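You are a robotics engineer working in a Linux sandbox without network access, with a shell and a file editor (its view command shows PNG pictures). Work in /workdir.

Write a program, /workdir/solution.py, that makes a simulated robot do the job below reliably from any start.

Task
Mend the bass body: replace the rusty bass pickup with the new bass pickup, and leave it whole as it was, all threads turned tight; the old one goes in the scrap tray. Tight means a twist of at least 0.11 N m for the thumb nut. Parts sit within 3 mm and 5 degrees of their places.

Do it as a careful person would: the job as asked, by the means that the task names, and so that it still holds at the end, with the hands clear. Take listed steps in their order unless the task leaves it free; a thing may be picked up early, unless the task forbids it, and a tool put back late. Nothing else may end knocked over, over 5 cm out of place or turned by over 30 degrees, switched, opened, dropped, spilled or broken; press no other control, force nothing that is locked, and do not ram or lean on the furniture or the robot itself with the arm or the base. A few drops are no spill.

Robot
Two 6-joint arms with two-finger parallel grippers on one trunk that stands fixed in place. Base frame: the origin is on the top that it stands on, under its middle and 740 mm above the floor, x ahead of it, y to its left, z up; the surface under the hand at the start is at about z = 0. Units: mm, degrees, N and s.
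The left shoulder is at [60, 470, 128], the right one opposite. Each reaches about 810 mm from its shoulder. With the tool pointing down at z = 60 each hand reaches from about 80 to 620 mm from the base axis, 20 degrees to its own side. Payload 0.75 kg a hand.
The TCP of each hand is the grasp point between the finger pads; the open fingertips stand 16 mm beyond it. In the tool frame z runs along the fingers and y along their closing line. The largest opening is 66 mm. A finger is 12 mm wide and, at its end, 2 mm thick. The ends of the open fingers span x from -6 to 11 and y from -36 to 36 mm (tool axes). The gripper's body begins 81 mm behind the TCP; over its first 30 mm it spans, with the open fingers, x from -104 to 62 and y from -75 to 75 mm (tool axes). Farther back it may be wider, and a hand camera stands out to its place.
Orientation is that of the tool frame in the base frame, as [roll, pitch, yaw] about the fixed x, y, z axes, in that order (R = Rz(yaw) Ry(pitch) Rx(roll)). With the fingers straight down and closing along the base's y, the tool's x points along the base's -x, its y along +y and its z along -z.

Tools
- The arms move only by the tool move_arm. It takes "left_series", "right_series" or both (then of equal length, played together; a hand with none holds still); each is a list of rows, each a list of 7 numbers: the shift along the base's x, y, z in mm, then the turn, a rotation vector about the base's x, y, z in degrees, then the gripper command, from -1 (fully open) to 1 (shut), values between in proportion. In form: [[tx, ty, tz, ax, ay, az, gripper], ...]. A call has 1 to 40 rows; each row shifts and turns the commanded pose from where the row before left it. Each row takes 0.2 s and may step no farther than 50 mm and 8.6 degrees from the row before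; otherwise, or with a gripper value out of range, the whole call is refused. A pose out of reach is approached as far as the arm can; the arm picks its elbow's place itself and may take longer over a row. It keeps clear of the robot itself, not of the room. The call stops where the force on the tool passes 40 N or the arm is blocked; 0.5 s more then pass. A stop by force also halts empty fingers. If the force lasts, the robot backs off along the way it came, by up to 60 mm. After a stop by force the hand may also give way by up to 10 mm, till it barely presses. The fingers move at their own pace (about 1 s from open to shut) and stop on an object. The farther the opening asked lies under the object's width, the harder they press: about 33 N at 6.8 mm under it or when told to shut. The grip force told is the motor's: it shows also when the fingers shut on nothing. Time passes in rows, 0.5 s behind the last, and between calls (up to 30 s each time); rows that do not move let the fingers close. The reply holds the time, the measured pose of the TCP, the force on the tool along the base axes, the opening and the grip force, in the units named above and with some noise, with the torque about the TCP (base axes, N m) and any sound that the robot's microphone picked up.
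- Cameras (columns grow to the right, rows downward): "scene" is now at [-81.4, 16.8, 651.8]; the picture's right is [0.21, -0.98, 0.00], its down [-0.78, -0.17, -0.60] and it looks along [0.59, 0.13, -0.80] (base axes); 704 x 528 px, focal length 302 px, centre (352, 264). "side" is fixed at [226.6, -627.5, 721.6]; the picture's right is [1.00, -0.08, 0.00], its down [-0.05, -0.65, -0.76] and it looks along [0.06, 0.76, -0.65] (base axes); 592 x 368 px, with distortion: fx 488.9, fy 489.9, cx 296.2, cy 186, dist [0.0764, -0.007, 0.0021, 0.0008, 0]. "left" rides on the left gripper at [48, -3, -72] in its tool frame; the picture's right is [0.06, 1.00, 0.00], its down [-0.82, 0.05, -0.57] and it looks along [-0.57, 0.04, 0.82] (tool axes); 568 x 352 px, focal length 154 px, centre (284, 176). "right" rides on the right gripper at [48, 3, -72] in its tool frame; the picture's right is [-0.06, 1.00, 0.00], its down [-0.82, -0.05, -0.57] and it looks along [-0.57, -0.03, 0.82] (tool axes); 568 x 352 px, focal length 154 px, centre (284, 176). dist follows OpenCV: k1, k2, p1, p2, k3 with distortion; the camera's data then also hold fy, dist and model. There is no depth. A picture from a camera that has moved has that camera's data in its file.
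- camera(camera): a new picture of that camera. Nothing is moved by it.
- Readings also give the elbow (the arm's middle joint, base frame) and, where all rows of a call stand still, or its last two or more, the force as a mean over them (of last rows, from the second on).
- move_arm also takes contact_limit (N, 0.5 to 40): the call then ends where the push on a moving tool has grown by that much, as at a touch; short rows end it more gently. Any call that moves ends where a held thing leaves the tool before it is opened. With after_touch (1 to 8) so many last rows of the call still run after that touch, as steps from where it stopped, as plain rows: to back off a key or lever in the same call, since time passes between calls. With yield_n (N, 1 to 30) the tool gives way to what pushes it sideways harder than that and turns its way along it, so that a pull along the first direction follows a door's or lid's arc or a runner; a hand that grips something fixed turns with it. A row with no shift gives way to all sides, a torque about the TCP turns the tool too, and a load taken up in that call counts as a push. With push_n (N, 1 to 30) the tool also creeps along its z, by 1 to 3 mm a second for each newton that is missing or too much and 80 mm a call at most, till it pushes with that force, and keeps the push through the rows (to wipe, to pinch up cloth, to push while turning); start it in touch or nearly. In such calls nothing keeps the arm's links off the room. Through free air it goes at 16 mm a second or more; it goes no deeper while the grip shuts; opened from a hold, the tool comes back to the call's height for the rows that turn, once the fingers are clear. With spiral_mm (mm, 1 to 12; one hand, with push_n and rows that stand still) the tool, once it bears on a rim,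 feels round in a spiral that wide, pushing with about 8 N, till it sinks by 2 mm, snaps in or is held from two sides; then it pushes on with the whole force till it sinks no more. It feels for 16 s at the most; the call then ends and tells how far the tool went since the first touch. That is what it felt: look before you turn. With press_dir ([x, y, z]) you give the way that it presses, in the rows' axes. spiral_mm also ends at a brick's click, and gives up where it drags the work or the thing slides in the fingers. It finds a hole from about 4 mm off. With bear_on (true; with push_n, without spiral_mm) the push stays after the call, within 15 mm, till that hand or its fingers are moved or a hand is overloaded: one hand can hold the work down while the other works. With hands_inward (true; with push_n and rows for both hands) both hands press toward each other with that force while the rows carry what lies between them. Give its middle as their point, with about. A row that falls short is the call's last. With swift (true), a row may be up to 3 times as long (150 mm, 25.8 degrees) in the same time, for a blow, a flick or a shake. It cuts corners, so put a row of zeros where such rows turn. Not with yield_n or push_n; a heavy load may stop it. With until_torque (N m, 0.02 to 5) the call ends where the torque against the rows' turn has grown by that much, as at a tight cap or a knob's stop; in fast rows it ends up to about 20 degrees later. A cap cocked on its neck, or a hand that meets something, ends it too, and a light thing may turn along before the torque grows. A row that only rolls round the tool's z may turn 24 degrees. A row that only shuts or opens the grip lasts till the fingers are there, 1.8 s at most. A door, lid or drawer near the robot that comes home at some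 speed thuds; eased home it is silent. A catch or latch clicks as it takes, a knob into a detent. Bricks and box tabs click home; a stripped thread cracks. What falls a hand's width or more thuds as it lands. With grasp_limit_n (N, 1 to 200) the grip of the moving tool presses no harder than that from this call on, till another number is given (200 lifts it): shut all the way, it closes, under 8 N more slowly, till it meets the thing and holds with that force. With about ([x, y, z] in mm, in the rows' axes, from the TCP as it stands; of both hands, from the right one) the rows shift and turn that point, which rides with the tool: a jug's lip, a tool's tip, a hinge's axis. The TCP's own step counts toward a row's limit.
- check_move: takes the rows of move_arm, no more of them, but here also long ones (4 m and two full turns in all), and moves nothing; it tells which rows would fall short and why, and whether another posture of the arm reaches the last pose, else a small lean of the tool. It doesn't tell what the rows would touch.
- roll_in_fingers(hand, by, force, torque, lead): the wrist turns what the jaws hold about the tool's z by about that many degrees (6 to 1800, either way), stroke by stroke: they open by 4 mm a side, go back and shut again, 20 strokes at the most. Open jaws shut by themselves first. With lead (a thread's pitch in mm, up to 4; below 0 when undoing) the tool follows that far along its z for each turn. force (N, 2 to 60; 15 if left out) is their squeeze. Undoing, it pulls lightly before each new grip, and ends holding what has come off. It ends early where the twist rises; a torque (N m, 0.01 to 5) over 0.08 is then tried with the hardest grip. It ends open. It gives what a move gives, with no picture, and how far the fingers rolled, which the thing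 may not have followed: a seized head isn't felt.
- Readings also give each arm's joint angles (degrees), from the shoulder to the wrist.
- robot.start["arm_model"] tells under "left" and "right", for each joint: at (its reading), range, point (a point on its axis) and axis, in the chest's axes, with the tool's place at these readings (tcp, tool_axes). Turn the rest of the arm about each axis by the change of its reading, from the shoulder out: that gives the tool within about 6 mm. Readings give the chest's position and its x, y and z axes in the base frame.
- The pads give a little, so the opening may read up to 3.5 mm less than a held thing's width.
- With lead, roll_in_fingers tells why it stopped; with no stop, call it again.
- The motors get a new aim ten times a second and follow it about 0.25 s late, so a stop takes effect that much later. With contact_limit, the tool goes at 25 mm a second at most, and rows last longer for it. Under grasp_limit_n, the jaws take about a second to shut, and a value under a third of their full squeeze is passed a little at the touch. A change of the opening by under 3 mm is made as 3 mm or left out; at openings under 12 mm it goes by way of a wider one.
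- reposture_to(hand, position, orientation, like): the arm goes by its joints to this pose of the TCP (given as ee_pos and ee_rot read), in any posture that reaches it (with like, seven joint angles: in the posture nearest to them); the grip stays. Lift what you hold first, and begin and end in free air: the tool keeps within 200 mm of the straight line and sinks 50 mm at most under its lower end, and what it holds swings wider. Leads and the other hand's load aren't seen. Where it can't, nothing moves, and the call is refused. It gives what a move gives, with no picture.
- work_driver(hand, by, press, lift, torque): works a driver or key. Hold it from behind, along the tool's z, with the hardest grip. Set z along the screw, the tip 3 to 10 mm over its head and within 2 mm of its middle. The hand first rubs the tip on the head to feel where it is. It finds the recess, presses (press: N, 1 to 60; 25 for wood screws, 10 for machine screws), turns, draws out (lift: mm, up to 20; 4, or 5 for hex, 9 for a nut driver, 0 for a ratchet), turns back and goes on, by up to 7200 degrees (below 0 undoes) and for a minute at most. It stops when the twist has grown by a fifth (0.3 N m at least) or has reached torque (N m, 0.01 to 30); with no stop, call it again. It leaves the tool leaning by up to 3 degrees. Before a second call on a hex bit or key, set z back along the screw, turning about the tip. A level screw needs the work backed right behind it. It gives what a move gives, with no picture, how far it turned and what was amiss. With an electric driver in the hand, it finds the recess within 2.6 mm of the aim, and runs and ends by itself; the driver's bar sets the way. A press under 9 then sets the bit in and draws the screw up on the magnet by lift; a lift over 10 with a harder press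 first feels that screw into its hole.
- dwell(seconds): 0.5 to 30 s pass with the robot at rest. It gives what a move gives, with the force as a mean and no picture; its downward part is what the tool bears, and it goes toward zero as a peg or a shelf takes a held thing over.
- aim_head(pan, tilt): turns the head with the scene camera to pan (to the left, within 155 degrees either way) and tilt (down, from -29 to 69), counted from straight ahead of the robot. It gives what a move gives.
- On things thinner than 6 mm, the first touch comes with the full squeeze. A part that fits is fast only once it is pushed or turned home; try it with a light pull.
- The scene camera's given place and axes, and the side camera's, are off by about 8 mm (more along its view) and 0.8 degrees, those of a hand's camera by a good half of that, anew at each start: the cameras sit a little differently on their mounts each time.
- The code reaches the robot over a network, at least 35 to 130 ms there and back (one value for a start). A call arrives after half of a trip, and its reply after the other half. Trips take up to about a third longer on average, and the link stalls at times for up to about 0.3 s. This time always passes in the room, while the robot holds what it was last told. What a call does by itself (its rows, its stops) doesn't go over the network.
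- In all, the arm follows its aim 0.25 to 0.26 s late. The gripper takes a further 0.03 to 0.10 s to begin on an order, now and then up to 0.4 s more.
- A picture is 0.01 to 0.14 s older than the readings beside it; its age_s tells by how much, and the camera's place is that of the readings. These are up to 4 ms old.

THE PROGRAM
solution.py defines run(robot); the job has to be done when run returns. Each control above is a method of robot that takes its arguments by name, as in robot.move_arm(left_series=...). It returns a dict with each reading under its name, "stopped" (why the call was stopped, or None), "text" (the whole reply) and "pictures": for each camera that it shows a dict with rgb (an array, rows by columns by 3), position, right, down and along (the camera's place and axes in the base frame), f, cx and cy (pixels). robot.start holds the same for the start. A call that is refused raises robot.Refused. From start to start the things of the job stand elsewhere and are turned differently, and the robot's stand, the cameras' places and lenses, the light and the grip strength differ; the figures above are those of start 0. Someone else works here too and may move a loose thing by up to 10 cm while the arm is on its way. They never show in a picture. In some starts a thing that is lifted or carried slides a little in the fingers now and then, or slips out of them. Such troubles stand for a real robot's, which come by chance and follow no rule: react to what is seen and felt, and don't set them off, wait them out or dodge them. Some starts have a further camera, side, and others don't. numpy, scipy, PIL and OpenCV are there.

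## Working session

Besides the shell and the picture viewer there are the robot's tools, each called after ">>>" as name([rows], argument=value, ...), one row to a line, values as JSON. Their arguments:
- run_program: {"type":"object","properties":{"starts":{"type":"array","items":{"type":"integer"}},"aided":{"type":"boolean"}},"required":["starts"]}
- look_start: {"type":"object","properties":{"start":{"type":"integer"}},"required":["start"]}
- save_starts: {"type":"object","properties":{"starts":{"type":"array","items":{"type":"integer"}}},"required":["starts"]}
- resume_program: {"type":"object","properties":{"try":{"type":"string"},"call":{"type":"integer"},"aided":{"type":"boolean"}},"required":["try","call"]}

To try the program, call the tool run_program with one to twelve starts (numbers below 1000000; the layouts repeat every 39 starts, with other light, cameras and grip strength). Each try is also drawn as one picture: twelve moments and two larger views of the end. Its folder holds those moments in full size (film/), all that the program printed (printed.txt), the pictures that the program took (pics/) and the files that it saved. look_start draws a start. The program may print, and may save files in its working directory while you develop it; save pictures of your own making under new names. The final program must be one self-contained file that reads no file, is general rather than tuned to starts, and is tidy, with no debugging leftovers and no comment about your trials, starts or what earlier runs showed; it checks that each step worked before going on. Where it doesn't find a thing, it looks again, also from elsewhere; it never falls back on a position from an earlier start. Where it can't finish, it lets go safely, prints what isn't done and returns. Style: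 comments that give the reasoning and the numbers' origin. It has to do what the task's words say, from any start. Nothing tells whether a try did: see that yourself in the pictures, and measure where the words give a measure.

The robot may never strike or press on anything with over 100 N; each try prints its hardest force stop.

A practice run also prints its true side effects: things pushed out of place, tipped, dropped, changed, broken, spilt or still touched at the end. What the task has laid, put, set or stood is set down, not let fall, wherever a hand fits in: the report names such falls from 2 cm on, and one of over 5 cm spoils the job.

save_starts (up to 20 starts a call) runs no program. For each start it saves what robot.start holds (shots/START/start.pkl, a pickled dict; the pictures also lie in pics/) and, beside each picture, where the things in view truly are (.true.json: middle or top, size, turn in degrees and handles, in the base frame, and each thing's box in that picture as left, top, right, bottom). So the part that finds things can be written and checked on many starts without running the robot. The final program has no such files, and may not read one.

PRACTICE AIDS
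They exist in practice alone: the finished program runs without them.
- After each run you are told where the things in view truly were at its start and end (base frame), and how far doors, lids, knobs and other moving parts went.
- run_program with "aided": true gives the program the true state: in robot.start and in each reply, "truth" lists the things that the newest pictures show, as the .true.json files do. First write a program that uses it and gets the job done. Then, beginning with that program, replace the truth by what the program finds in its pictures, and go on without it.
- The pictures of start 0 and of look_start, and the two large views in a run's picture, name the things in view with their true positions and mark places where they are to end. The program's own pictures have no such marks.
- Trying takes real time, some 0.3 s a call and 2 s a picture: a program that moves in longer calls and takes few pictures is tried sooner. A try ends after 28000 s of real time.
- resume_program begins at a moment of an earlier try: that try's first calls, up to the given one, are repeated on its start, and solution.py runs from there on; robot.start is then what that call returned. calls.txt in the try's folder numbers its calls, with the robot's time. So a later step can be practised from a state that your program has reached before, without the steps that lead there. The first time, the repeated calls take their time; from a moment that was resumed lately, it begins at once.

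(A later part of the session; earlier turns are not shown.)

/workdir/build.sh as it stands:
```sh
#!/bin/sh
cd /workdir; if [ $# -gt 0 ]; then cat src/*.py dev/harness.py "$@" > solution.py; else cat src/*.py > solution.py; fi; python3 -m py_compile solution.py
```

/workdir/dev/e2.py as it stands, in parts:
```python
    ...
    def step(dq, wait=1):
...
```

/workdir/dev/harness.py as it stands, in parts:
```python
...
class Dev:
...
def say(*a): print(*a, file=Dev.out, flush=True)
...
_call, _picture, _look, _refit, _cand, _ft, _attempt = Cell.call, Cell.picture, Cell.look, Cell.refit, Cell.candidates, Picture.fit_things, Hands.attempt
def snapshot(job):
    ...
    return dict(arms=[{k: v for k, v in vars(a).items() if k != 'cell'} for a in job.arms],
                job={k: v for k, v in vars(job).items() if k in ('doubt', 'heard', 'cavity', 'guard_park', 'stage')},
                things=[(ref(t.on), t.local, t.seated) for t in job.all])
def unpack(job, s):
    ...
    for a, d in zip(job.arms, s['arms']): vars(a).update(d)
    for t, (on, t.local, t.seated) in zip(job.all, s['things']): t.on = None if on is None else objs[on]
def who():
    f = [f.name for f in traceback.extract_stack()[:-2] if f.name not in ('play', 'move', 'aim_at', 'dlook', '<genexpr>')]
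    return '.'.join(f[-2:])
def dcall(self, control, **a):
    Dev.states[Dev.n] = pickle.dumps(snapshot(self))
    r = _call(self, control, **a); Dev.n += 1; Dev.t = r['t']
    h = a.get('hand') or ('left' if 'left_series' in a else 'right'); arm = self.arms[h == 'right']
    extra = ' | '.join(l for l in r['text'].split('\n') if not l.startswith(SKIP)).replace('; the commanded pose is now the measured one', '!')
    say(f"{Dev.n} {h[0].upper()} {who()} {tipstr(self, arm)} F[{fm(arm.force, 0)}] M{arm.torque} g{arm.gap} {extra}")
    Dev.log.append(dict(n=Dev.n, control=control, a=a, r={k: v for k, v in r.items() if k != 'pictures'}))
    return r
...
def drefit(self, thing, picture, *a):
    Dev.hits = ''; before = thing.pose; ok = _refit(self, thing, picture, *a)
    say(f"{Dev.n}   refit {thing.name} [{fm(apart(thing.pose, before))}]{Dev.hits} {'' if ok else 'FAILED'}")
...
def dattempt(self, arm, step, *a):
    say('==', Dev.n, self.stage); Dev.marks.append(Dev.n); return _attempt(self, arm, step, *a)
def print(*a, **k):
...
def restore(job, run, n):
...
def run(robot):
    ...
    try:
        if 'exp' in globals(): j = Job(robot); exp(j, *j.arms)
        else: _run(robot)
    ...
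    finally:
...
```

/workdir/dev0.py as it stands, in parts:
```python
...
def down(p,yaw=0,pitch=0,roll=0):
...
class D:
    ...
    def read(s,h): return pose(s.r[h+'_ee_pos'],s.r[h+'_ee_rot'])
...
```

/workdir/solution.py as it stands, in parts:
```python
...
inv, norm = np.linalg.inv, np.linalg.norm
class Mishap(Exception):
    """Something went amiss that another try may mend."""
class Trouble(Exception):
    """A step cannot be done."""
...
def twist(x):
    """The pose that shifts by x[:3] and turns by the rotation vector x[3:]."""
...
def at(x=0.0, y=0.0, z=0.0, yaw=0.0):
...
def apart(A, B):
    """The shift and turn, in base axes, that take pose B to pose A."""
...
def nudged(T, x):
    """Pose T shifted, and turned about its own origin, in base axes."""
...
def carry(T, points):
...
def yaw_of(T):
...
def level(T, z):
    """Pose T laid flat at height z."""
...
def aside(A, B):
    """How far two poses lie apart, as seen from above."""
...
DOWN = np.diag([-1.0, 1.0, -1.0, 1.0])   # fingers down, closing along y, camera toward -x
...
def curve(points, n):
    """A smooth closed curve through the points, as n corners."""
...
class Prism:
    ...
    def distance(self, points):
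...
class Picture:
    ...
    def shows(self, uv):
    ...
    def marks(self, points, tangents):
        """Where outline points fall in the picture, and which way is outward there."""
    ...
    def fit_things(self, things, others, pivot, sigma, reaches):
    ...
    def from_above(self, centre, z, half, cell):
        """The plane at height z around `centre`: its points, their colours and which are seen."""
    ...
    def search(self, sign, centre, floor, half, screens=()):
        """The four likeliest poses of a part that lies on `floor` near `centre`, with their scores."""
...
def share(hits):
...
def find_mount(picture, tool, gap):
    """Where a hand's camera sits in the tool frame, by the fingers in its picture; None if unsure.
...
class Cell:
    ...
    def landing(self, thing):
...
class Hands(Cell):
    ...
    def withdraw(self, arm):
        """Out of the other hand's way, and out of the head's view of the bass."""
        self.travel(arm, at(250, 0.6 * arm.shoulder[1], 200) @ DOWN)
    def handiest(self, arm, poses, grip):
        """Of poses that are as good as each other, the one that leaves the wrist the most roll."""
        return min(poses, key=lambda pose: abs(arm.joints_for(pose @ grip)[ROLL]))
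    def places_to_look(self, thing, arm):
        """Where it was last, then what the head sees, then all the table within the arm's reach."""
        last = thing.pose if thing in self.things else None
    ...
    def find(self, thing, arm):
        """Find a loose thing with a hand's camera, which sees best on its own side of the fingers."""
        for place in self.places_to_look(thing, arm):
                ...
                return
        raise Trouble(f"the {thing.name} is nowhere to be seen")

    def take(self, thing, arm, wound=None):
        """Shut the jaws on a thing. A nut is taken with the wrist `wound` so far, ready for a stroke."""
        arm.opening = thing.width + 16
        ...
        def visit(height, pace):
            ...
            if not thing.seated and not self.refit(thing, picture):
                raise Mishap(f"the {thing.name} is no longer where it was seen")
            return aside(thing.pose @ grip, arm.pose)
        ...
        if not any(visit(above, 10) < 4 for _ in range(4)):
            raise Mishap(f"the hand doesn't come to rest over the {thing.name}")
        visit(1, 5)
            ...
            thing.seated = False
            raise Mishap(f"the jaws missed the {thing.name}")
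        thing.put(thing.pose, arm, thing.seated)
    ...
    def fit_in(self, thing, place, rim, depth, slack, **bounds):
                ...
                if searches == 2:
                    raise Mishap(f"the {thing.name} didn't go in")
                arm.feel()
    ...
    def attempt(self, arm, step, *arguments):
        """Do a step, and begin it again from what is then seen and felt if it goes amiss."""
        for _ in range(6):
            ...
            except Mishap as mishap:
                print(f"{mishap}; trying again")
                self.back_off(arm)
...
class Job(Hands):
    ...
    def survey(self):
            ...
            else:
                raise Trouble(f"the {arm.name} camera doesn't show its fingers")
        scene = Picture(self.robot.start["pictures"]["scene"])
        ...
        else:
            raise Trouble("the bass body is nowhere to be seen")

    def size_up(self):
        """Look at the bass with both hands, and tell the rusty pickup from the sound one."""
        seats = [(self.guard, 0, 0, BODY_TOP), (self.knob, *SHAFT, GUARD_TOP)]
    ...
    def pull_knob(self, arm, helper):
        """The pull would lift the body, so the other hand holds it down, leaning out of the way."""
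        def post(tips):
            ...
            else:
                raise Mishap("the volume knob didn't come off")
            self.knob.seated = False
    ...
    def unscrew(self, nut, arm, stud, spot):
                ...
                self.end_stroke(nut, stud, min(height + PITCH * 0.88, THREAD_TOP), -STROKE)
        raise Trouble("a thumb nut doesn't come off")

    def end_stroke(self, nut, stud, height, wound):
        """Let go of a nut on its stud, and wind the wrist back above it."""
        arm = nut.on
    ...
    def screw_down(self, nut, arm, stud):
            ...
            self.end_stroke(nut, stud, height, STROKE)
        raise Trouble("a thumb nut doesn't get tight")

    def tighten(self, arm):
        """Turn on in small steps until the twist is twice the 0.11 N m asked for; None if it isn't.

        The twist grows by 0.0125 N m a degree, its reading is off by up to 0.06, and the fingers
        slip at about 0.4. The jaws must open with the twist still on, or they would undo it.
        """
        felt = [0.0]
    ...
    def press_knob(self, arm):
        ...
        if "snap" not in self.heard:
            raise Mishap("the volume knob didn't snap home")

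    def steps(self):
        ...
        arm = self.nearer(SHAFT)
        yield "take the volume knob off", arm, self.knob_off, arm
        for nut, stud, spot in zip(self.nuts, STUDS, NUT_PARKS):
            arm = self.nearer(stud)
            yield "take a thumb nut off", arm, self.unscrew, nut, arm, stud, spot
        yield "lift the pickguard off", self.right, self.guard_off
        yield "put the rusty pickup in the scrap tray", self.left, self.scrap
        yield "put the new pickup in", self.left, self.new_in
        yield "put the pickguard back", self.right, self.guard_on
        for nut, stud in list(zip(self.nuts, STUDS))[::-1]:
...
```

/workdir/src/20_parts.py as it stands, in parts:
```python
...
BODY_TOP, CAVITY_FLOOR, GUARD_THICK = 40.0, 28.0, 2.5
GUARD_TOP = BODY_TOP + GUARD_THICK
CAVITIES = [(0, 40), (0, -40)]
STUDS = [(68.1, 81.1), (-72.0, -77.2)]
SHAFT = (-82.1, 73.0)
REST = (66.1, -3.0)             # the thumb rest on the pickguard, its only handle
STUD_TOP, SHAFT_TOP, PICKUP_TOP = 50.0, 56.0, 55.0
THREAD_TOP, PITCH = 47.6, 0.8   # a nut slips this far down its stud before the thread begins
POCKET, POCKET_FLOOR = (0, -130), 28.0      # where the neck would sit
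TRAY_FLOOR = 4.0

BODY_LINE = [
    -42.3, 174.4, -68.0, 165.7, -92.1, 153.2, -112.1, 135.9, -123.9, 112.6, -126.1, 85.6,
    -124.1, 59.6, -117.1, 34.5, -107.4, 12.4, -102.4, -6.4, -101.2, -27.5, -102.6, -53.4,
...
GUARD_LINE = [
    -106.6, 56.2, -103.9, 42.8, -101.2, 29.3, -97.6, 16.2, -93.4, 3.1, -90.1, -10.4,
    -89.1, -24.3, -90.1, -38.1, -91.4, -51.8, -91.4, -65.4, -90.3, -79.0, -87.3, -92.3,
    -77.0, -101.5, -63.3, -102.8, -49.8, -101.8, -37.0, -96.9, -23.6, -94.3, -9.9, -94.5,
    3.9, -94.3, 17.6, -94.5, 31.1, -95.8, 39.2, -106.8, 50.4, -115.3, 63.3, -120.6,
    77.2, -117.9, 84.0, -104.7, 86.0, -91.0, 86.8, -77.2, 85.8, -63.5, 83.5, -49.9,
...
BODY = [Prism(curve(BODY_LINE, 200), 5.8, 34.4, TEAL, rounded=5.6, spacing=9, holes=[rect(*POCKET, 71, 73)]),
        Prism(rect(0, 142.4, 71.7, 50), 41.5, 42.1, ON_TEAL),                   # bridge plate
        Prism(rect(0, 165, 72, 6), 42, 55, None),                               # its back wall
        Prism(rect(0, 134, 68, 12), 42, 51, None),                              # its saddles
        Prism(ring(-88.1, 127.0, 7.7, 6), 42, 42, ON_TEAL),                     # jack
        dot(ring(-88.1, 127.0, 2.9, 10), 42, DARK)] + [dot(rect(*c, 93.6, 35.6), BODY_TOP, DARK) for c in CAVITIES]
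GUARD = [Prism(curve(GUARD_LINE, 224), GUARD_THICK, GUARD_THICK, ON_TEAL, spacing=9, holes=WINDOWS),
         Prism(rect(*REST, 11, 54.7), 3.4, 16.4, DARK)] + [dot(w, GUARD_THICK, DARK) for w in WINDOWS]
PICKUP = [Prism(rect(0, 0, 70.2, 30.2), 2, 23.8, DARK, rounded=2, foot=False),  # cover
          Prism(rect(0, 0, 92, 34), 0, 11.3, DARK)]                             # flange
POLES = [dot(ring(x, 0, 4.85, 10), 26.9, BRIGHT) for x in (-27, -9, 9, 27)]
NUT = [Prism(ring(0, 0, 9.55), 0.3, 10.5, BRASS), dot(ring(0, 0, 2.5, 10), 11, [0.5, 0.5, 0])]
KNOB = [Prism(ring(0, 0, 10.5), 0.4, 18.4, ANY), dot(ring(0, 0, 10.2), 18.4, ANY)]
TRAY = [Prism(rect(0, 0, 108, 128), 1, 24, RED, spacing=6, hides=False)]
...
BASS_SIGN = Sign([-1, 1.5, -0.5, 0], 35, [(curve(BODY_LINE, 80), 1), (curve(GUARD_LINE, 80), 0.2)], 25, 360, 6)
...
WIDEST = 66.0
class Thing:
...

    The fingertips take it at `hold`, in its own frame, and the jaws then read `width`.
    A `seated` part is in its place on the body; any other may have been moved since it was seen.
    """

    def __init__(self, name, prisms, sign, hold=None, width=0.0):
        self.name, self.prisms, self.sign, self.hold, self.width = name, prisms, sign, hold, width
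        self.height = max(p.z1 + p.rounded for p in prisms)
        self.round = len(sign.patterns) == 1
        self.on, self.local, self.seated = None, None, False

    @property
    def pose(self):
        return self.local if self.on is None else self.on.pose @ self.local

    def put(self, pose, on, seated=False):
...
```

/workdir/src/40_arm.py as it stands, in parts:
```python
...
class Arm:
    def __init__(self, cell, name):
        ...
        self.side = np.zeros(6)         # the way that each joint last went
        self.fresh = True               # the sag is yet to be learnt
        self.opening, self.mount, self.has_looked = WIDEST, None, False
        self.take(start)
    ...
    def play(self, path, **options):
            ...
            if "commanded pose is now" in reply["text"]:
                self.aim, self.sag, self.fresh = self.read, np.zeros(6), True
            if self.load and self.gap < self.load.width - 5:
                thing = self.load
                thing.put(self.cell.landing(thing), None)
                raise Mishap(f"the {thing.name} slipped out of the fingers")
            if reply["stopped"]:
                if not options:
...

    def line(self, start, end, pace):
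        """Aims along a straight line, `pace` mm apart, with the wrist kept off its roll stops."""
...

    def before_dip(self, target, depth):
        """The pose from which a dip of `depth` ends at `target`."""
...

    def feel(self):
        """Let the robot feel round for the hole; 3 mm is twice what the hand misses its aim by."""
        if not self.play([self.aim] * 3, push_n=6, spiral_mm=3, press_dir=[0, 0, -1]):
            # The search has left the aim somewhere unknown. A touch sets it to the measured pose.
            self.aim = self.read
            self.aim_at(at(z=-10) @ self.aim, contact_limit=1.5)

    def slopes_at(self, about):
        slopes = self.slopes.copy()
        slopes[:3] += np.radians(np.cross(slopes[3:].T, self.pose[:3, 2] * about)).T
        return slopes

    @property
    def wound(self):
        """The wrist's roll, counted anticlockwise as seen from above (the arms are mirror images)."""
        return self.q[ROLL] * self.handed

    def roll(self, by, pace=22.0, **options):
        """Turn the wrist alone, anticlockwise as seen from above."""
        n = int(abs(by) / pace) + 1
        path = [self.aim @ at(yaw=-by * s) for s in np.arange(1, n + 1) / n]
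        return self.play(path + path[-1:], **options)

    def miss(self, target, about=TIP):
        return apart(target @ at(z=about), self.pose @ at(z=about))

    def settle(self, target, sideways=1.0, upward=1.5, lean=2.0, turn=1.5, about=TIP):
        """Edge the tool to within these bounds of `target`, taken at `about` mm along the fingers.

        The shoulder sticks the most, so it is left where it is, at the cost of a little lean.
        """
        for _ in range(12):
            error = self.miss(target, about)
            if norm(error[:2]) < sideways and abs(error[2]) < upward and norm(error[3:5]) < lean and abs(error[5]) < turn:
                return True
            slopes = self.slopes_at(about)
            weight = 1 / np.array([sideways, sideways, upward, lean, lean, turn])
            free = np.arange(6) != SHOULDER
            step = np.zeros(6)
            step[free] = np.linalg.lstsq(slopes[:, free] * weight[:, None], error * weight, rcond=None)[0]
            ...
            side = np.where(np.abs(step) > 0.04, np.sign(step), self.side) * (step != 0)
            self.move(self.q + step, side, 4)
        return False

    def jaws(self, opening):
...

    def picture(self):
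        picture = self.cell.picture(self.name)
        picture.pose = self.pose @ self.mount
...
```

```bash
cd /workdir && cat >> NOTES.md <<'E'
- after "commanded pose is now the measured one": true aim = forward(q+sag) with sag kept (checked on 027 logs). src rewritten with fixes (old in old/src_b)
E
python3 - <<'E'
import re
def sub(path, pairs):
    s=open(path).read()
    for a,b in pairs:
        assert s.count(a)==1,(path,a,s.count(a))
        s=s.replace(a,b)
    open(path,'w').write(s)

sub('src/20_parts.py',[
('''    The fingertips take it at `hold`, in its own frame, and the jaws then read `width`.
    A `seated` part is in its place on the body; any other may have been moved since it was seen.
    """

    def __init__(self, name, prisms, sign, hold=None, width=0.0):
        self.name, self.prisms, self.sign, self.hold, self.width = name, prisms, sign, hold, width
        self.height = max(p.z1 + p.rounded for p in prisms)
        self.round = len(sign.patterns) == 1
        self.on, self.local, self.seated = None, None, False
''','''    The fingertips take it at `hold`, in its own frame, and the jaws then read `width`.
    A `seated` part is at its `seat` on the body; any other may have been moved since it was seen.
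    While it is off, it waits at its `bay`: a support and a pose on that.
    """

    def __init__(self, name, prisms, sign, hold=None, width=0.0, seat=None, bay=None):
        self.name, self.prisms, self.sign, self.hold, self.width = name, prisms, sign, hold, width
        self.seat, self.bay = seat, bay
        self.height = max(p.z1 + p.rounded for p in prisms)
        self.round = len(sign.patterns) == 1
        self.on, self.local, self.seated = None, None, False
        self.false_leads = []       # places where it seemed to be, but not on a closer look
        self.misfits = 0            # how often it wouldn't go in
'''),
('''TRAY_FLOOR = 4.0
''','''TRAY_FLOOR = 4.0
# Small parts wait on the body's flat top, 10 mm or more from its edge and from the pickguard.
KNOB_BAY, NUT_BAYS = (-60, 138), [(72, 135), (90, -138)]
'''),
])

sub('src/40_arm.py',[
('''        self.fresh = True               # the sag is yet to be learnt
''','''        self.fresh = True               # the sag is yet to be learnt, or in doubt
'''),
('''                self.aim, self.sag, self.fresh = self.read, np.zeros(6), True
            if self.load and self.gap < self.load.width - 5:
                thing = self.load
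                thing.put(self.cell.landing(thing), None)
                raise Mishap(f"the {thing.name} slipped out of the fingers")
''','''                self.aim_in_place()
            thing = self.load
            if thing and self.gap < thing.width - 5:
                self.cell.lose(thing)
                raise Mishap(f"the {thing.name} slipped out of the fingers")
'''),
('''    def line(self, start, end, pace):''','''    def aim_in_place(self):
        """After a stop, the robot aims the arm so that it stays where it is."""
        self.aim, self.fresh = self.forward(self.q + self.sag)[0], True

    def line(self, start, end, pace):'''),
('''    def before_dip(self, target, depth):''','''    def touch_down(self, drop):
        """Dip by `drop`, and on until something bears the tool; friction alone reads up to 5 N."""
        self.dip(drop)
        for _ in range(8):
            before = self.tips
            if self.force[2] > 10:
                return
            self.dip(2)
            if self.force[2] > 6 and self.tips > before - 1:
                return
        raise Mishap(f"the {self.name} hand finds no ground")

    def before_dip(self, target, depth):'''),
('''    def feel(self):
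        """Let the robot feel round for the hole; 3 mm is twice what the hand misses its aim by."""
        if not self.play([self.aim] * 3, push_n=6, spiral_mm=3, press_dir=[0, 0, -1]):
            # The search has left the aim somewhere unknown. A touch sets it to the measured pose.
            self.aim = self.read
            self.aim_at(at(z=-10) @ self.aim, contact_limit=1.5)

    def slopes_at(self, about):
        slopes = self.slopes.copy()
        slopes[:3] += np.radians(np.cross(slopes[3:].T, self.pose[:3, 2] * about)).T
        return slopes
''','''    def comes_up(self):
        """Whether what the jaws hold follows a pull of 8 N. From 13 N on, the whole bass would."""
        start = self.tips
        for pull in (2, 4, 5, 6, 8, 10):
            self.bear(-pull)
            if self.force[2] < -8:
                break
            if self.tips > start + 5:
                return True
        self.bear(0)
        return False

    def feel(self):
        """Let the robot feel round for the hole; 3 mm is twice what the hand misses its aim by."""
        self.play([self.aim] * 3, push_n=6, spiral_mm=3, press_dir=[0, 0, -1])
        self.aim_in_place()
'''),
('''    def roll(self, by, pace=22.0, **options):
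        """Turn the wrist alone, anticlockwise as seen from above."""
        n = int(abs(by) / pace) + 1
''','''    def wind(self, to, pace=22.0, **options):
        """Turn the wrist alone until it is wound so far."""
        return self.roll(to - self.wound, pace, **options)

    def roll(self, by, pace=22.0, **options):
        n = int(abs(by) / pace) + 1
'''),
('''    def miss(self, target, about=TIP):
        return apart(target @ at(z=about), self.pose @ at(z=about))

    def settle(self, target, sideways=1.0, upward=1.5, lean=2.0, turn=1.5, about=TIP):
        """Edge the tool to within these bounds of `target`, taken at `about` mm along the fingers.

        The shoulder sticks the most, so it is left where it is, at the cost of a little lean.
        """
        for _ in range(12):
            error = self.miss(target, about)
            if norm(error[:2]) < sideways and abs(error[2]) < upward and norm(error[3:5]) < lean and abs(error[5]) < turn:
                return True
            slopes = self.slopes_at(about)
            weight = 1 / np.array([sideways, sideways, upward, lean, lean, turn])
            free = np.arange(6) != SHOULDER
''','''    def settle(self, target, sideways=1.0, upward=1.5, lean=2.0, turn=1.5, about=TIP, slack=0.0):
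        """Edge the tool to within these bounds of `target`, taken at `about` mm along the fingers.

        The shoulder sticks the most, so it is left where it is, at the cost of a little lean.
        Where a dip follows, the tool may be `slack` higher or lower along the dip's way.
        """
        weight = 1 / np.array([sideways, sideways, upward, lean, lean, turn])
        for _ in range(12):
            slopes = self.slopes.copy()
            slopes[:3] += np.radians(np.cross(slopes[3:].T, self.pose[:3, 2] * about)).T
            error = apart(target @ at(z=about), self.pose @ at(z=about))
            error -= slopes[:, SHOULDER] / slopes[2, SHOULDER] * np.clip(error[2], -slack, slack)
            if max(map(norm, np.split(error * weight, [2, 3, 5]))) < 1:
                return
            free = np.arange(6) != SHOULDER
'''),
('''            self.move(self.q + step, side, 4)
        return False
''','''            self.move(self.q + step, side, 4)
'''),
('''    def picture(self):
        picture = self.cell.picture(self.name)''','''    @property
    def lowest(self):
        return self.load.pose[2, 3] if self.load else self.tips

    def picture(self):
        picture = self.cell.picture(self.name)'''),
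])
E
cat > src/50_cell.py <<'E'


# --------------------------------------------------------------------------
# The cell: where the arms and the things are, as far as the pictures tell
# --------------------------------------------------------------------------

class Cell:
    def __init__(self, robot):
        self.robot, self.heard = robot, ""
        self.body = body = Thing("bass body", BODY, BASS_SIGN)
        self.tray = Thing("scrap tray", TRAY, TRAY_SIGN)
        # The fingertips stay 2 to 5 mm above whatever a part stands on or in.
        self.guard = Thing("pickguard", GUARD, GUARD_SIGN, at(*REST, 5, 90), 11, at(z=BODY_TOP))
        self.knob = Thing("volume knob", KNOB, KNOB_SIGN, at(z=5), 20,
                          at(*SHAFT, GUARD_TOP), (body, at(*KNOB_BAY, BODY_TOP)))
        self.nuts = [Thing("thumb nut", NUT, NUT_SIGN, at(z=4), 17, at(*stud, GUARD_TOP), (body, at(*bay, BODY_TOP)))
                     for stud, bay in zip(STUDS, NUT_BAYS)]
        self.old = Thing("rusty pickup", PICKUP, OLD_SIGN, at(z=16), 33)
        self.good = Thing("sound pickup", PICKUP + POLES, NEW_SIGN, at(z=16), 33)
        self.new = Thing("new pickup", PICKUP + POLES, NEW_SIGN, at(z=16), 33)
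        self.all = [body, self.tray, self.guard, self.knob, *self.nuts, self.old, self.good, self.new]
        self.arms = self.left, self.right = Arm(self, "left"), Arm(self, "right")
        # The variances of both arms' joint offsets (degrees), and of the body's x, y and yaw.
        self.doubt = np.diag(np.r_[[1.2, 1, 1.5, 3, 2, 4] * 2, 12, 12, 4] ** 2.0)

    @property
    def things(self):
        """The things that have been found."""
        return [thing for thing in self.all if thing.local is not None]

    def call(self, control, **arguments):
        try:
            reply = getattr(self.robot, control)(**arguments)
        except self.robot.Refused as refusal:
            raise Mishap(f"{control} was refused: {refusal}") from refusal
        self.heard += " ".join(line for line in reply["text"].splitlines() if line.startswith("heard"))
        for arm in self.arms:
            arm.take(reply)
        return reply

    def picture(self, camera):
        return Picture(self.robot.camera(camera=camera)["pictures"][camera])

    def overview(self, xy):
        """Turn the head toward a place on the table, and take its picture."""
        eye = self.robot.start["pictures"]["scene"]["position"]
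        x, y = np.subtract(xy, eye[:2])
        pan, tilt = np.degrees([np.arctan2(y, x), np.arctan2(eye[2], np.hypot(x, y))])
        self.call("aim_head", pan=float(pan), tilt=float(min(tilt, 66)))
        return self.picture("scene")

    def ground(self, pose):
        """What lies under a pose, and its height there."""
        def within(thing, xy, size):
            return (np.abs(carry(inv(thing.pose), pose[:3, 3])[:2] - xy) < np.divide(size, 2)).all()

        def over(thing):
            return thing.prisms[0].distance(carry(inv(thing.pose), pose[:3, 3])) <= 0

        if within(self.body, POCKET, (60, 62)):
            return self.body, POCKET_FLOOR
        if over(self.body):
            return self.body, GUARD_TOP if self.guard.seated and over(self.guard) else BODY_TOP
        if self.tray in self.things and within(self.tray, (0, 0), (104, 124)):
            return self.tray, TRAY_FLOOR
        return None, 0.0

    def seat_of(self, thing):
        return self.body.pose @ thing.seat

    def seat(self, thing, height=None):
        """Note that a part is in its seat; a nut may stand at any height on its stud."""
        thing.put(level(self.seat_of(thing), height or thing.seat[2, 3]), self.body, True)

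    def lose(self, thing):
        """Note that a part has left the fingers: it has stayed in its seat, or else fallen straight down."""
        if thing.seated:
            self.seat(thing, np.clip(thing.pose[2, 3], thing.seat[2, 3], thing.seat[2, 3] + 5))
        else:
            support, height = self.ground(thing.pose)
            thing.put(level(thing.pose, height), support)

    def look(self, arm):
        """Take a picture with a hand's camera, and learn from the bass in it where that hand is."""
        picture, away = arm.picture(), aside(arm.pose, self.body.pose)
        if away > 240:      # from so far, too little of the bass shows to be trusted
            return picture
        fixed = [self.body] + [thing for thing in self.things if thing.seated and thing.on is self.body]

        def fit(sigma, reaches):
            # A true fit lays 0.6 to 0.95 of the marks on edges. A held pickguard shades the body and
            # lends it false edges.
            hand = picture.pose @ inv(arm.mount)
            motion, hits = picture.fit_things(fixed, self.things, hand, sigma, reaches)
            picture.sure = share(hits) > (0.72 if arm.load is self.guard else 0.55) and hits.sum() > 50
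            if picture.sure:
                self.learn(arm, inv(motion) @ hand)
            return hits

        hits = fit([3, 3, 3, 1, 1, 1], (6, 4, 2, 2)) if arm.has_looked else np.zeros(200)
        if not picture.sure and len(hits) > 100 and share(hits) < (0.35 if arm.load else 0.55):
            # Much of the bass should show and doesn't: it has been moved, or the hand is read far off.
            rough = [8, 8, 8, 3, 3, 4], (20, 14, 9, 6, 4, 2, 2)
            if arm.has_looked:
                self.doubt[12:, 12:] += np.diag([20, 20, 5]) ** 2
            fit(*rough)
            if not picture.sure:
                pose = picture.search(BASS_SIGN, self.body.pose[:2, 3], 0, 130)[0][1]
                picture.pose = self.body.pose @ inv(pose) @ picture.pose
                fit(*rough)
        picture.pose = arm.pose @ arm.mount
        return picture

    def learn(self, arm, seen):
        """Share out how far a hand is seen from where it was reckoned (a Kalman filter).

        The joint offsets explain a hand's error to about 1.5 mm and 0.4 degrees. What is left
        over is kept too, since it holds as long as the hand stays nearby.
        """
        on_body, first = inv(self.body.pose) @ seen, 6 * self.arms.index(arm)
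        x, y = seen[:2, 3] - self.body.pose[:2, 3]
        H = np.zeros((6, 15))
        H[:, first:first + 6] = arm.slopes
        H[[0, 1, 0, 1, 5], [12, 13, 14, 14, 14]] = -1, -1, y, -x, -1
        self.doubt += np.diag(np.r_[[0.02] * 12, 0.5, 0.5, 0.15] ** 2)     # the body slides as it is worked on
        gain = self.doubt @ H.T @ inv(H @ self.doubt @ H.T + np.diag([1.5, 1.5, 2, 0.5, 0.5, 0.3]) ** 2)
        change = gain @ apart(seen, arm.modelled)
        self.doubt -= gain @ H @ self.doubt
        self.body.local = nudged(self.body.pose, [*change[12:14], 0, 0, 0, change[14]])
        for each, part in zip(self.arms, (change[:6], change[6:12])):
            each.offsets += part
            each.reckon()
        arm.rest_error, arm.has_looked = apart(self.body.pose @ on_body, arm.modelled), True
        arm.reckon()

    def refit(self, thing, picture, least=0.55):
        """Correct a thing's pose by its outline; the share of it that fits, or 0 and no change."""
        reaches = 8, 5, 3, 2, 2
        if thing.on in self.arms:
            # Between the jaws it can only slide, and swing about their closing line.
            pivot = thing.on.pose @ at(z=TIP)
            sigma = [0.7, 0.3, 3, 0, 0, 0] if thing.round else [4, 0.5, 3, 1, 5, 0.7]
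        elif thing is self.tray:
            pivot, sigma, reaches, least = thing.pose, [10, 10, 3, 1, 1, 5], (22, 14, *reaches), 0.7
        else:
            # Small round parts tell nothing of their depth. For the others, height and tilt take up
            # the camera's error.
            pivot = thing.pose
            sigma = [4, 4, 0.3, 0, 0, 0] if thing.round else [5, 5, 3, 1.5, 1.5, 5]
        motion, hits = picture.fit_things([thing], self.things, pivot, sigma, reaches)
        pose = motion @ thing.pose
        if share(hits) < least or hits.sum() < 13 or abs(pose[2, 3] - thing.pose[2, 3]) > 12:
            return 0.0
        thing.put(pose, thing.on, thing.seated)
        return share(hits)

    def candidates(self, thing, picture, centre, half):
        """Poses in which `thing` may lie within `half` of `centre`, the likeliest first."""
        held = [arm.load for arm in self.arms if arm.load]
        others = [t for t in self.things if t not in (thing, self.body, self.guard, self.tray, *held)]
        found = []
        for floor in (0.0,) if thing is self.tray else (0.0, POCKET_FLOOR, BODY_TOP):
            for score, pose in picture.search(thing.sign, centre, floor, half, held):
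                height = 0.0 if thing is self.tray else self.ground(pose)[1]
                taken = any(aside(pose, t.pose) < min(thing.sign.radius, t.sign.radius, 22) + 8 for t in others)
                # True parts score 0.5 to 0.9, in the head's coarse pictures from 0.4.
                if score > 0.35 and abs(height - floor) < 5 and not taken:
                    found.append((score - self.distrust(thing, pose), level(pose, height)))
        return [pose for _, pose in sorted(found, key=lambda item: -item[0])]

    def distrust(self, thing, pose):
        return 0.15 * sum(aside(pose, lead) < 15 for lead in thing.false_leads)

    def spot(self, thing, picture, centre, half=130):
        """Search a hand's picture for a loose thing, and take the place where its outline fits best."""
        last = thing.pose if thing in self.things else None
        poses = self.candidates(thing, picture, centre, half)[:3]
        if thing is self.tray:      # with its far half hidden, its sides are easily mixed up
            poses += [pose @ at(yaw=90) for pose in poses[:1]]
        fits = [(0.5, thing.on, thing.local)]
        for pose in poses + [last] * (last is not None):
            thing.put(pose, None if thing is self.tray else self.ground(pose)[0])
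            fit = self.refit(thing, picture) - self.distrust(thing, thing.pose)
            # Of fits that are nearly as good, the one near its last place wins.
            stayed = last is not None and aside(thing.pose, last) < 15
            fits.append((fit + 0.15 * stayed, thing.on, thing.local))
        fit, thing.on, thing.local = max(fits, key=lambda item: item[0])
        return fit > 0.5
E
cat > src/60_job.py <<'E'


# --------------------------------------------------------------------------
# Handling: finding, taking, carrying, putting down and fitting in
# --------------------------------------------------------------------------

# The highest thing on the bass, the knob, ends at 63, and a long move may sag by 13 mm.
CLEAR = 78.0
BENCH = (330, 0)    # the middle of the space that both arms reach


class Hands(Cell):
    def hand_at(self, pose, tips):
        return level(pose, tips + TIP) @ DOWN

    def travel(self, arm, target):
        """Take the hand to a pose above everything."""
        if arm.lowest < CLEAR - 5:
            arm.rise(CLEAR + 5 - arm.lowest)
        arm.go(arm.leaned(target), 12 if arm.load else 25)

    def withdraw(self, arm):
        """Out of the other hand's way, and out of the head's view of the bass."""
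        self.travel(arm, self.hand_at(at(250, 0.6 * arm.shoulder[1]), 100 if arm.load else 180))

    def oversee(self, arm):
        """To where the hand's camera sees all of the bass."""
        self.travel(arm, self.hand_at(self.body.pose @ at(20, 0.05 * arm.shoulder[1]), 100 if arm.load else 140))

    def handiest(self, arm, poses, grip):
        """Of poses that are as good as each other, the one that leaves the wrist the most roll."""
        return min(poses, key=lambda pose: abs(arm.joints_for(pose @ grip)[ROLL]))

    def find_body(self, scene):
        """Take the bass from a picture of the head, where it scores 0.5 or so if it shows."""
        score, pose = scene.search(BASS_SIGN, BENCH, 0, 300)[0]
        if score > 0.3:
            self.body.local = pose
            self.doubt[12:, 12:] += np.diag([12, 12, 4]) ** 2
        return score > 0.3

    def look_at_bass(self, arm):
        """Look, and where the bass doesn't show as it should, search for it anew."""
        picture = self.look(arm)
        if picture.sure:
            return picture
        self.withdraw(arm)
        self.find_body(self.overview(BENCH))
        self.oversee(arm)
        self.look(arm)
        raise Mishap("the bass body wasn't where it was last seen")

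    def places_to_look(self, thing, arm):
        """Where it was last, then what the head sees, then all the table within the arm's reach."""
        if thing in self.things:
            last, half = thing.pose, 160
            yield last
        else:
            last, half = at(300, 0.6 * arm.shoulder[1]), 330
        # The arm hides part of the table from the head, so the head looks twice.
        order = 1 if aside(last, self.body.pose) > 200 else -1
        for step_aside in (self.oversee, self.withdraw)[::order]:
            step_aside(arm)
            yield from self.candidates(thing, self.overview(last[:2, 3]), last[:2, 3], half)[:2]
        stations = [at(x, y * np.sign(arm.shoulder[1])) for x in (160, 310, 460) for y in (-170, 0, 170, 320, 470)]
        yield from sorted(stations, key=lambda station: aside(station, last))

    def find(self, thing, arm):
        """Find a loose thing with a hand's camera, which sees best on its own side of the fingers."""
        for place in self.places_to_look(thing, arm):
            view = arm.leaned(self.hand_at(at(place[0, 3] + 15, place[1, 3]), CLEAR + 17))
            if arm.reaches(view):
                self.travel(arm, view)
                if self.spot(thing, self.look(arm), place[:2, 3]):
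                    return
        raise Trouble(f"the {thing.name} is nowhere to be seen")

    def grip_for(self, thing, arm, wound):
        """The tool's pose in the thing's frame. A thing that looks the same when turned is counted as turned."""
        grip = thing.hold @ at(z=TIP) @ DOWN
        if thing.round:
            thing.put(at(*thing.pose[:3, 3], yaw_of(self.body.pose)), thing.on, thing.seated)
            if wound is not None:
                thing.local = thing.local @ at(yaw=wound - arm.joints_for(thing.pose @ grip)[ROLL] * arm.handed)
        elif thing is not self.guard and not thing.seated:
            thing.put(self.handiest(arm, [thing.pose, thing.pose @ at(yaw=180)], grip), thing.on)
        # If the arm has to lean to lift the thing, it leans about the closing line from the start.
        lifted = level(thing.pose, CLEAR)
        return inv(lifted) @ arm.leaned(lifted @ grip, (lifted @ grip)[:3, 1])

    def take(self, thing, arm, wound=None):
        """Shut the jaws on a thing. A nut is taken with the wrist `wound` so far, ready for a stroke."""
        if thing.on is arm:
            return
        arm.opening = thing.width + 16
        if not thing.seated:
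            self.find(thing, arm)
        grip, above = self.grip_for(thing, arm, wound), thing.height - thing.hold[2, 3] + 10

        def check(needed):
            if thing.seated:
                self.look_at_bass(arm)
            elif not self.refit(thing, self.look(arm), 0.45) and needed:
                thing.false_leads.append(thing.pose)
                raise Mishap(f"the {thing.name} is no longer where it was seen")

        if aside(thing.pose @ grip, arm.pose) > 25:
            self.travel(arm, at(z=max(above, CLEAR + 5 - (thing.pose @ thing.hold)[2, 3])) @ thing.pose @ grip)
            check(False)
        for _ in range(4):
            arm.go(at(z=above) @ thing.pose @ grip, 10)
            check(True)
            # The open jaws clear the thing by 8 mm; half of that must be left before they go down.
            if aside(at(z=above) @ thing.pose @ grip, arm.pose) < 4:
                break
        else:
            raise Mishap(f"the hand doesn't come to rest over the {thing.name}")
        arm.go(at(z=1) @ thing.pose @ grip, 5)
        check(not thing.round)      # between the fingers, a small part lies in deep shade
        arm.settle(thing.pose @ grip)
        arm.jaws(0)
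        if abs(arm.gap - thing.width) > 3.5:
            thing.seated = False
            raise Mishap(f"the jaws missed the {thing.name}")
        if thing is self.new and thing.on is None:
            thing.bay = None, level(thing.pose, 0)
        thing.put(thing.pose, arm, thing.seated)
        thing.local = at(y=-(thing.local @ thing.hold)[1, 3]) @ thing.local     # the jaws centre it
        if thing.round and not thing.seated and aside(thing.pose, self.seat_of(thing)) < 6:
            thing.seated = not arm.comes_up()       # it may be fast after all

    def let_go(self, thing, support, seated=False):
        arm = thing.on
        thing.put(thing.pose, support, seated)
        arm.jaws(thing.width + 16)
        arm.rise(thing.height - thing.hold[2, 3] + 10)

    def bring(self, thing, goal):
        """Lift a held thing and carry it level until it is over `goal`."""
        arm, height = thing.on, CLEAR
        if thing.round and min(aside(thing.pose, self.body.pose @ end) for end in (thing.seat, thing.bay[1])) < 15:
            # Between its seat and its bay, nothing is higher than its own stud or shaft.
            height = 10 + (SHAFT_TOP if thing is self.knob else STUD_TOP)
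        thing.seated = False
        for _ in range(3):
            if thing.pose[2, 3] < height - 4:
                arm.go(arm.leaned(level(thing.pose, height) @ inv(thing.local)), 5)
        arm.go(arm.leaned(level(goal, height) @ inv(thing.local)), 12)

    def lower(self, thing, goal):
        """Stand a held thing on `goal`. The last 9 mm go by feel, as it may have slid down in the fingers."""
        arm = thing.on
        arm.go(arm.leaned(arm.before_dip(goal @ inv(thing.local), 9)), 5)
        arm.touch_down(thing.pose[2, 3] - goal[2, 3] - 2)

    def lay(self, thing, support, goal):
        self.lower(thing, goal)
        self.let_go(thing, support)
        thing.put(level(thing.pose, goal[2, 3]), support)

    def put_by(self, thing):
        """Carry a held part to its bay and leave it there."""
        support, place = thing.bay

        def goal():
            return at(*carry(support.pose, place[:3, 3]), yaw_of(thing.pose)) if support else place

        self.bring(thing, goal())
        if support:
            self.refit(thing, self.look_at_bass(thing.on))
        self.lay(thing, support, goal())

    def fit_in(self, thing, place, rim, slack, **bounds):
        """Lower a held thing past a rim, until it is within `slack` of `place` on the body.

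        It goes down with a few newtons, and feels round only where it is held up. Feeling round
        in a hole drags the body about, so after a search twice the slack is allowed.
        """
        arm, depth = thing.on, place[2, 3]

        def target():
            return arm.before_dip(level(self.body.pose @ place, rim) @ inv(thing.local), 4)

        arm.go(at(z=4) @ target(), 5)
        self.refit(thing, self.look(arm))
        arm.settle(target(), 0.8, 1.2, about=thing.local[2, 3], slack=2, **bounds)
        arm.dip(thing.pose[2, 3] - rim + 3)
        searches = 0
        while thing.pose[2, 3] > depth + slack:
            before = thing.pose[2, 3]
            arm.bear(5)
            if thing.pose[2, 3] > max(before - 1.2, depth + slack):
                if searches and thing.pose[2, 3] < depth + 2 * slack:
                    return
                if searches == 2:
                    self.misfit(thing)
                arm.feel()
                searches += 1

    def misfit(self, thing):
        """A part that twice won't go in may sit askew in the fingers, so it is put by and taken anew."""
        thing.misfits += 1
        if thing.misfits % 2 == 0 and thing.bay:
            self.put_by(thing)
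        raise Mishap(f"the {thing.name} didn't go in")

    def leave_seated(self, thing):
        """Let go of a part that has been fitted in, and see that it is within 2.5 mm and degrees of its seat."""
        arm = thing.on
        self.let_go(thing, self.body)
        thing.local = thing.seat
        fit = self.refit(thing, self.look(arm))
        if not fit or max(map(norm, np.split(apart(thing.local, thing.seat), 2))) > 2.5:
            raise Mishap(f"the {thing.name} doesn't sit in its place")
        self.seat(thing)

    def attempt(self, arm, step, *arguments):
        """Do a step, and begin it again from what is then seen and felt if it goes amiss."""
        for _ in range(8):
            try:
                return step(*arguments)
            except Mishap as mishap:
                print(f"{mishap}; trying again")
                self.back_off(arm)
        raise Trouble("it went amiss eight times")

    def back_off(self, arm):
        try:
            if arm.load and arm.load.seated:
                self.lose(arm.load)
            if not arm.load:
                arm.jaws(min(max(arm.gap + 10, 32), WIDEST))
            if arm.lowest < CLEAR:
                arm.rise(min(CLEAR + 5 - arm.lowest, 30), 5)
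        except Mishap as mishap:
            print(mishap)

    def free_hand(self, arm):
        """Set down whatever the hand still holds, and take the hand away."""
        self.back_off(arm)
        thing = arm.load
        if thing and thing.bay:
            self.put_by(thing)
        elif thing:
            support, height = self.ground(thing.pose)
            self.lay(thing, support, level(thing.pose, height))
        self.withdraw(arm)


# --------------------------------------------------------------------------
# The job
# --------------------------------------------------------------------------

STROKE = 162.0      # the wrist rolls 170 degrees either way


class Job(Hands):
    def nearer(self, thing):
        return min(self.arms, key=lambda arm: norm(self.seat_of(thing)[:3, 3] - arm.shoulder))

    def other(self, arm):
        return self.arms[arm is self.left]

    def survey(self):
        for arm in self.arms:
            picture = Picture(self.robot.start["pictures"][arm.name])
            for _ in range(4):
                arm.mount = find_mount(picture, arm.read, arm.gap)
                if arm.mount is not None:
                    break
                arm.go(at(x=-30) @ arm.pose @ at(yaw=25))       # the fingers need a lighter ground
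                picture = self.picture(arm.name)
            else:
                raise Trouble(f"the {arm.name} camera doesn't show its fingers")
        scene = Picture(self.robot.start["pictures"]["scene"])
        for _ in range(3):
            if self.find_body(scene) and self.size_up():
                return
            for arm in self.arms:
                self.withdraw(arm)
            scene = self.overview(BENCH)
        raise Trouble("the bass body is nowhere to be seen")

    def size_up(self):
        """Look at the bass with both hands, and tell the rusty pickup from the sound one."""
        for thing in (self.guard, self.knob, *self.nuts):
            self.seat(thing)
        for arm in self.arms[::-1]:
            self.withdraw(self.other(arm))
            self.oversee(arm)
            picture = self.look(arm)
            if not picture.sure:
                return False

        def rust(seat):
            top = picture.from_above((self.body.pose @ seat)[:2, 3], PICKUP_TOP, 12, 2)[1]
            return np.mean(np.log(top[..., 0] + 10) - np.log(top[..., 2] + 10))

        self.good.seat, self.old.seat = sorted((at(*cavity, CAVITY_FLOOR) for cavity in CAVITIES), key=rust)
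        self.new.seat = self.old.seat
        self.seat(self.good)
        self.seat(self.old)
        return True

    def knob_off(self, arm):
        self.take(self.knob, arm)
        if self.knob.seated:
            self.pull_knob(arm, self.other(arm))
        self.put_by(self.knob)

    def pull_knob(self, arm, helper):
        """The pull would lift the body, so the other hand holds it down, leaning out of the way."""
        def post(tips):
            return self.body.pose @ at(-62, -35, tips) @ twist([0, 0, 0, 30, 0, 0]) @ DOWN @ at(z=-TIP)

        helper.opening = 0
        self.travel(helper, post(100))
        try:
            self.look(helper)
            helper.go(post(GUARD_TOP + 8), 8)
            self.look(helper)
            helper.dip(helper.tips - GUARD_TOP + 2)
            start = arm.tips
            for pull in range(8, 36, 4):
                if pull % 8 == 0:
                    helper.bear(16 + pull / 2)
                arm.bear(-pull)
                # A knob that has come off rises with no more than the joints' friction.
                if arm.tips > start + 5 and arm.force[2] > -11:
                    break
            else:
                arm.bear(0)
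                raise Mishap("the volume knob didn't come off")
            self.knob.seated = False
            arm.go(level(self.knob.pose, SHAFT_TOP + 10) @ inv(self.knob.local), 5)
        finally:
            helper.go(post(100), 10)
            self.withdraw(helper)

    def nut_off(self, nut, arm):
        """Undo a nut stroke by stroke; a light pull after each lifts it as soon as it is free."""
        for _ in range(14):     # its 6.4 turns of thread take 8 strokes
            self.take(nut, arm, -STROKE if nut.seated else None)
            if not nut.seated:
                return self.put_by(nut)
            height = nut.pose[2, 3] + PITCH * (STROKE - arm.wound) / 360
            arm.bear(0)
            arm.wind(STROKE)
            if arm.comes_up():
                nut.seated = False
                arm.rise(STUD_TOP + 10 - nut.pose[2, 3], 5)
                arm.wind(0)
            else:
                self.end_stroke(nut, min(height, THREAD_TOP), -STROKE)
        raise Trouble("a thumb nut doesn't come off")

    def end_stroke(self, nut, height, wound):
        """Let go of a nut on its stud, and wind the wrist back above it."""
        arm = nut.on
        self.let_go(nut, self.body, True)
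        self.seat(nut, height)
        arm.wind(wound)

    def free_spot(self):
        """A bare piece of table for the pickguard, near the body and on the right arm's side, if there is one."""
        points, colours, seen = self.overview((150, -200)).from_above((150, -200), 0, 320, 4)
        soft = cv2.GaussianBlur(np.log(colours + 10), (0, 0), 1)
        edges = np.hypot(*np.gradient(soft, axis=(0, 1))).max(-1) > 0.05
        room = np.zeros((81, 81), np.float32)
        turned = curve(GUARD_LINE, 80) @ self.body.pose[:2, :2].T
        cv2.fillPoly(room, [np.int32(turned / 4 + 40.5)], 1)
        clutter = cv2.filter2D(np.float32(edges | ~seen), -1, cv2.dilate(room, np.ones((7, 7))))
        way = norm(points[..., :2] - self.body.pose[:2, 3], axis=2)
        cost = np.where((np.abs(points[..., :2] - (150, -200)) < 150).all(-1), clutter + 0.1 * way, np.inf)
        cell = np.unravel_index(cost.argmin(), cost.shape)
        return at(*points[cell][:2], 0, yaw_of(self.body.pose)), clutter[cell] < 40

    def guard_off(self, arm):
        guard = self.guard
        self.take(guard, arm)
        spot, bare = self.free_spot()
        self.bring(guard, spot)
        if bare:
            # It rests on the table but stays in the hand, which keeps its place in the fingers known.
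            guard.bay = None, spot
            self.lower(guard, spot)
            arm.bear(1)

    def scrap(self, arm):
        old, tray = self.old, self.tray

        def goal():
            options = [level(tray.pose, TRAY_FLOOR) @ at(yaw=yaw) for yaw in (90, -90)]
            return self.handiest(arm, options, inv(old.local))

        def tray_stays():
            before = tray.pose
            if not self.refit(tray, self.look(arm)):
                self.find(tray, arm)
            return aside(before, tray.pose) < 10 and aside(old.pose, tray.pose) < 25

        if tray not in self.things:
            self.find(tray, arm)
        if old.on is not tray:
            self.take(old, arm)
            for _ in range(4):
                self.bring(old, goal())
                if tray_stays():
                    break
            else:
                raise Mishap("the scrap tray doesn't stay under the hand")
            self.lay(old, tray, goal())
        old.put(old.pose, None)
        self.find(tray, arm)
        old.put(old.pose, self.ground(old.pose)[0])
        if old.on is not tray:
            raise Mishap("the rusty pickup isn't in the scrap tray")

    def new_in(self, arm):
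        new = self.new
        self.take(new, arm)
        self.bring(new, self.seat_of(new))
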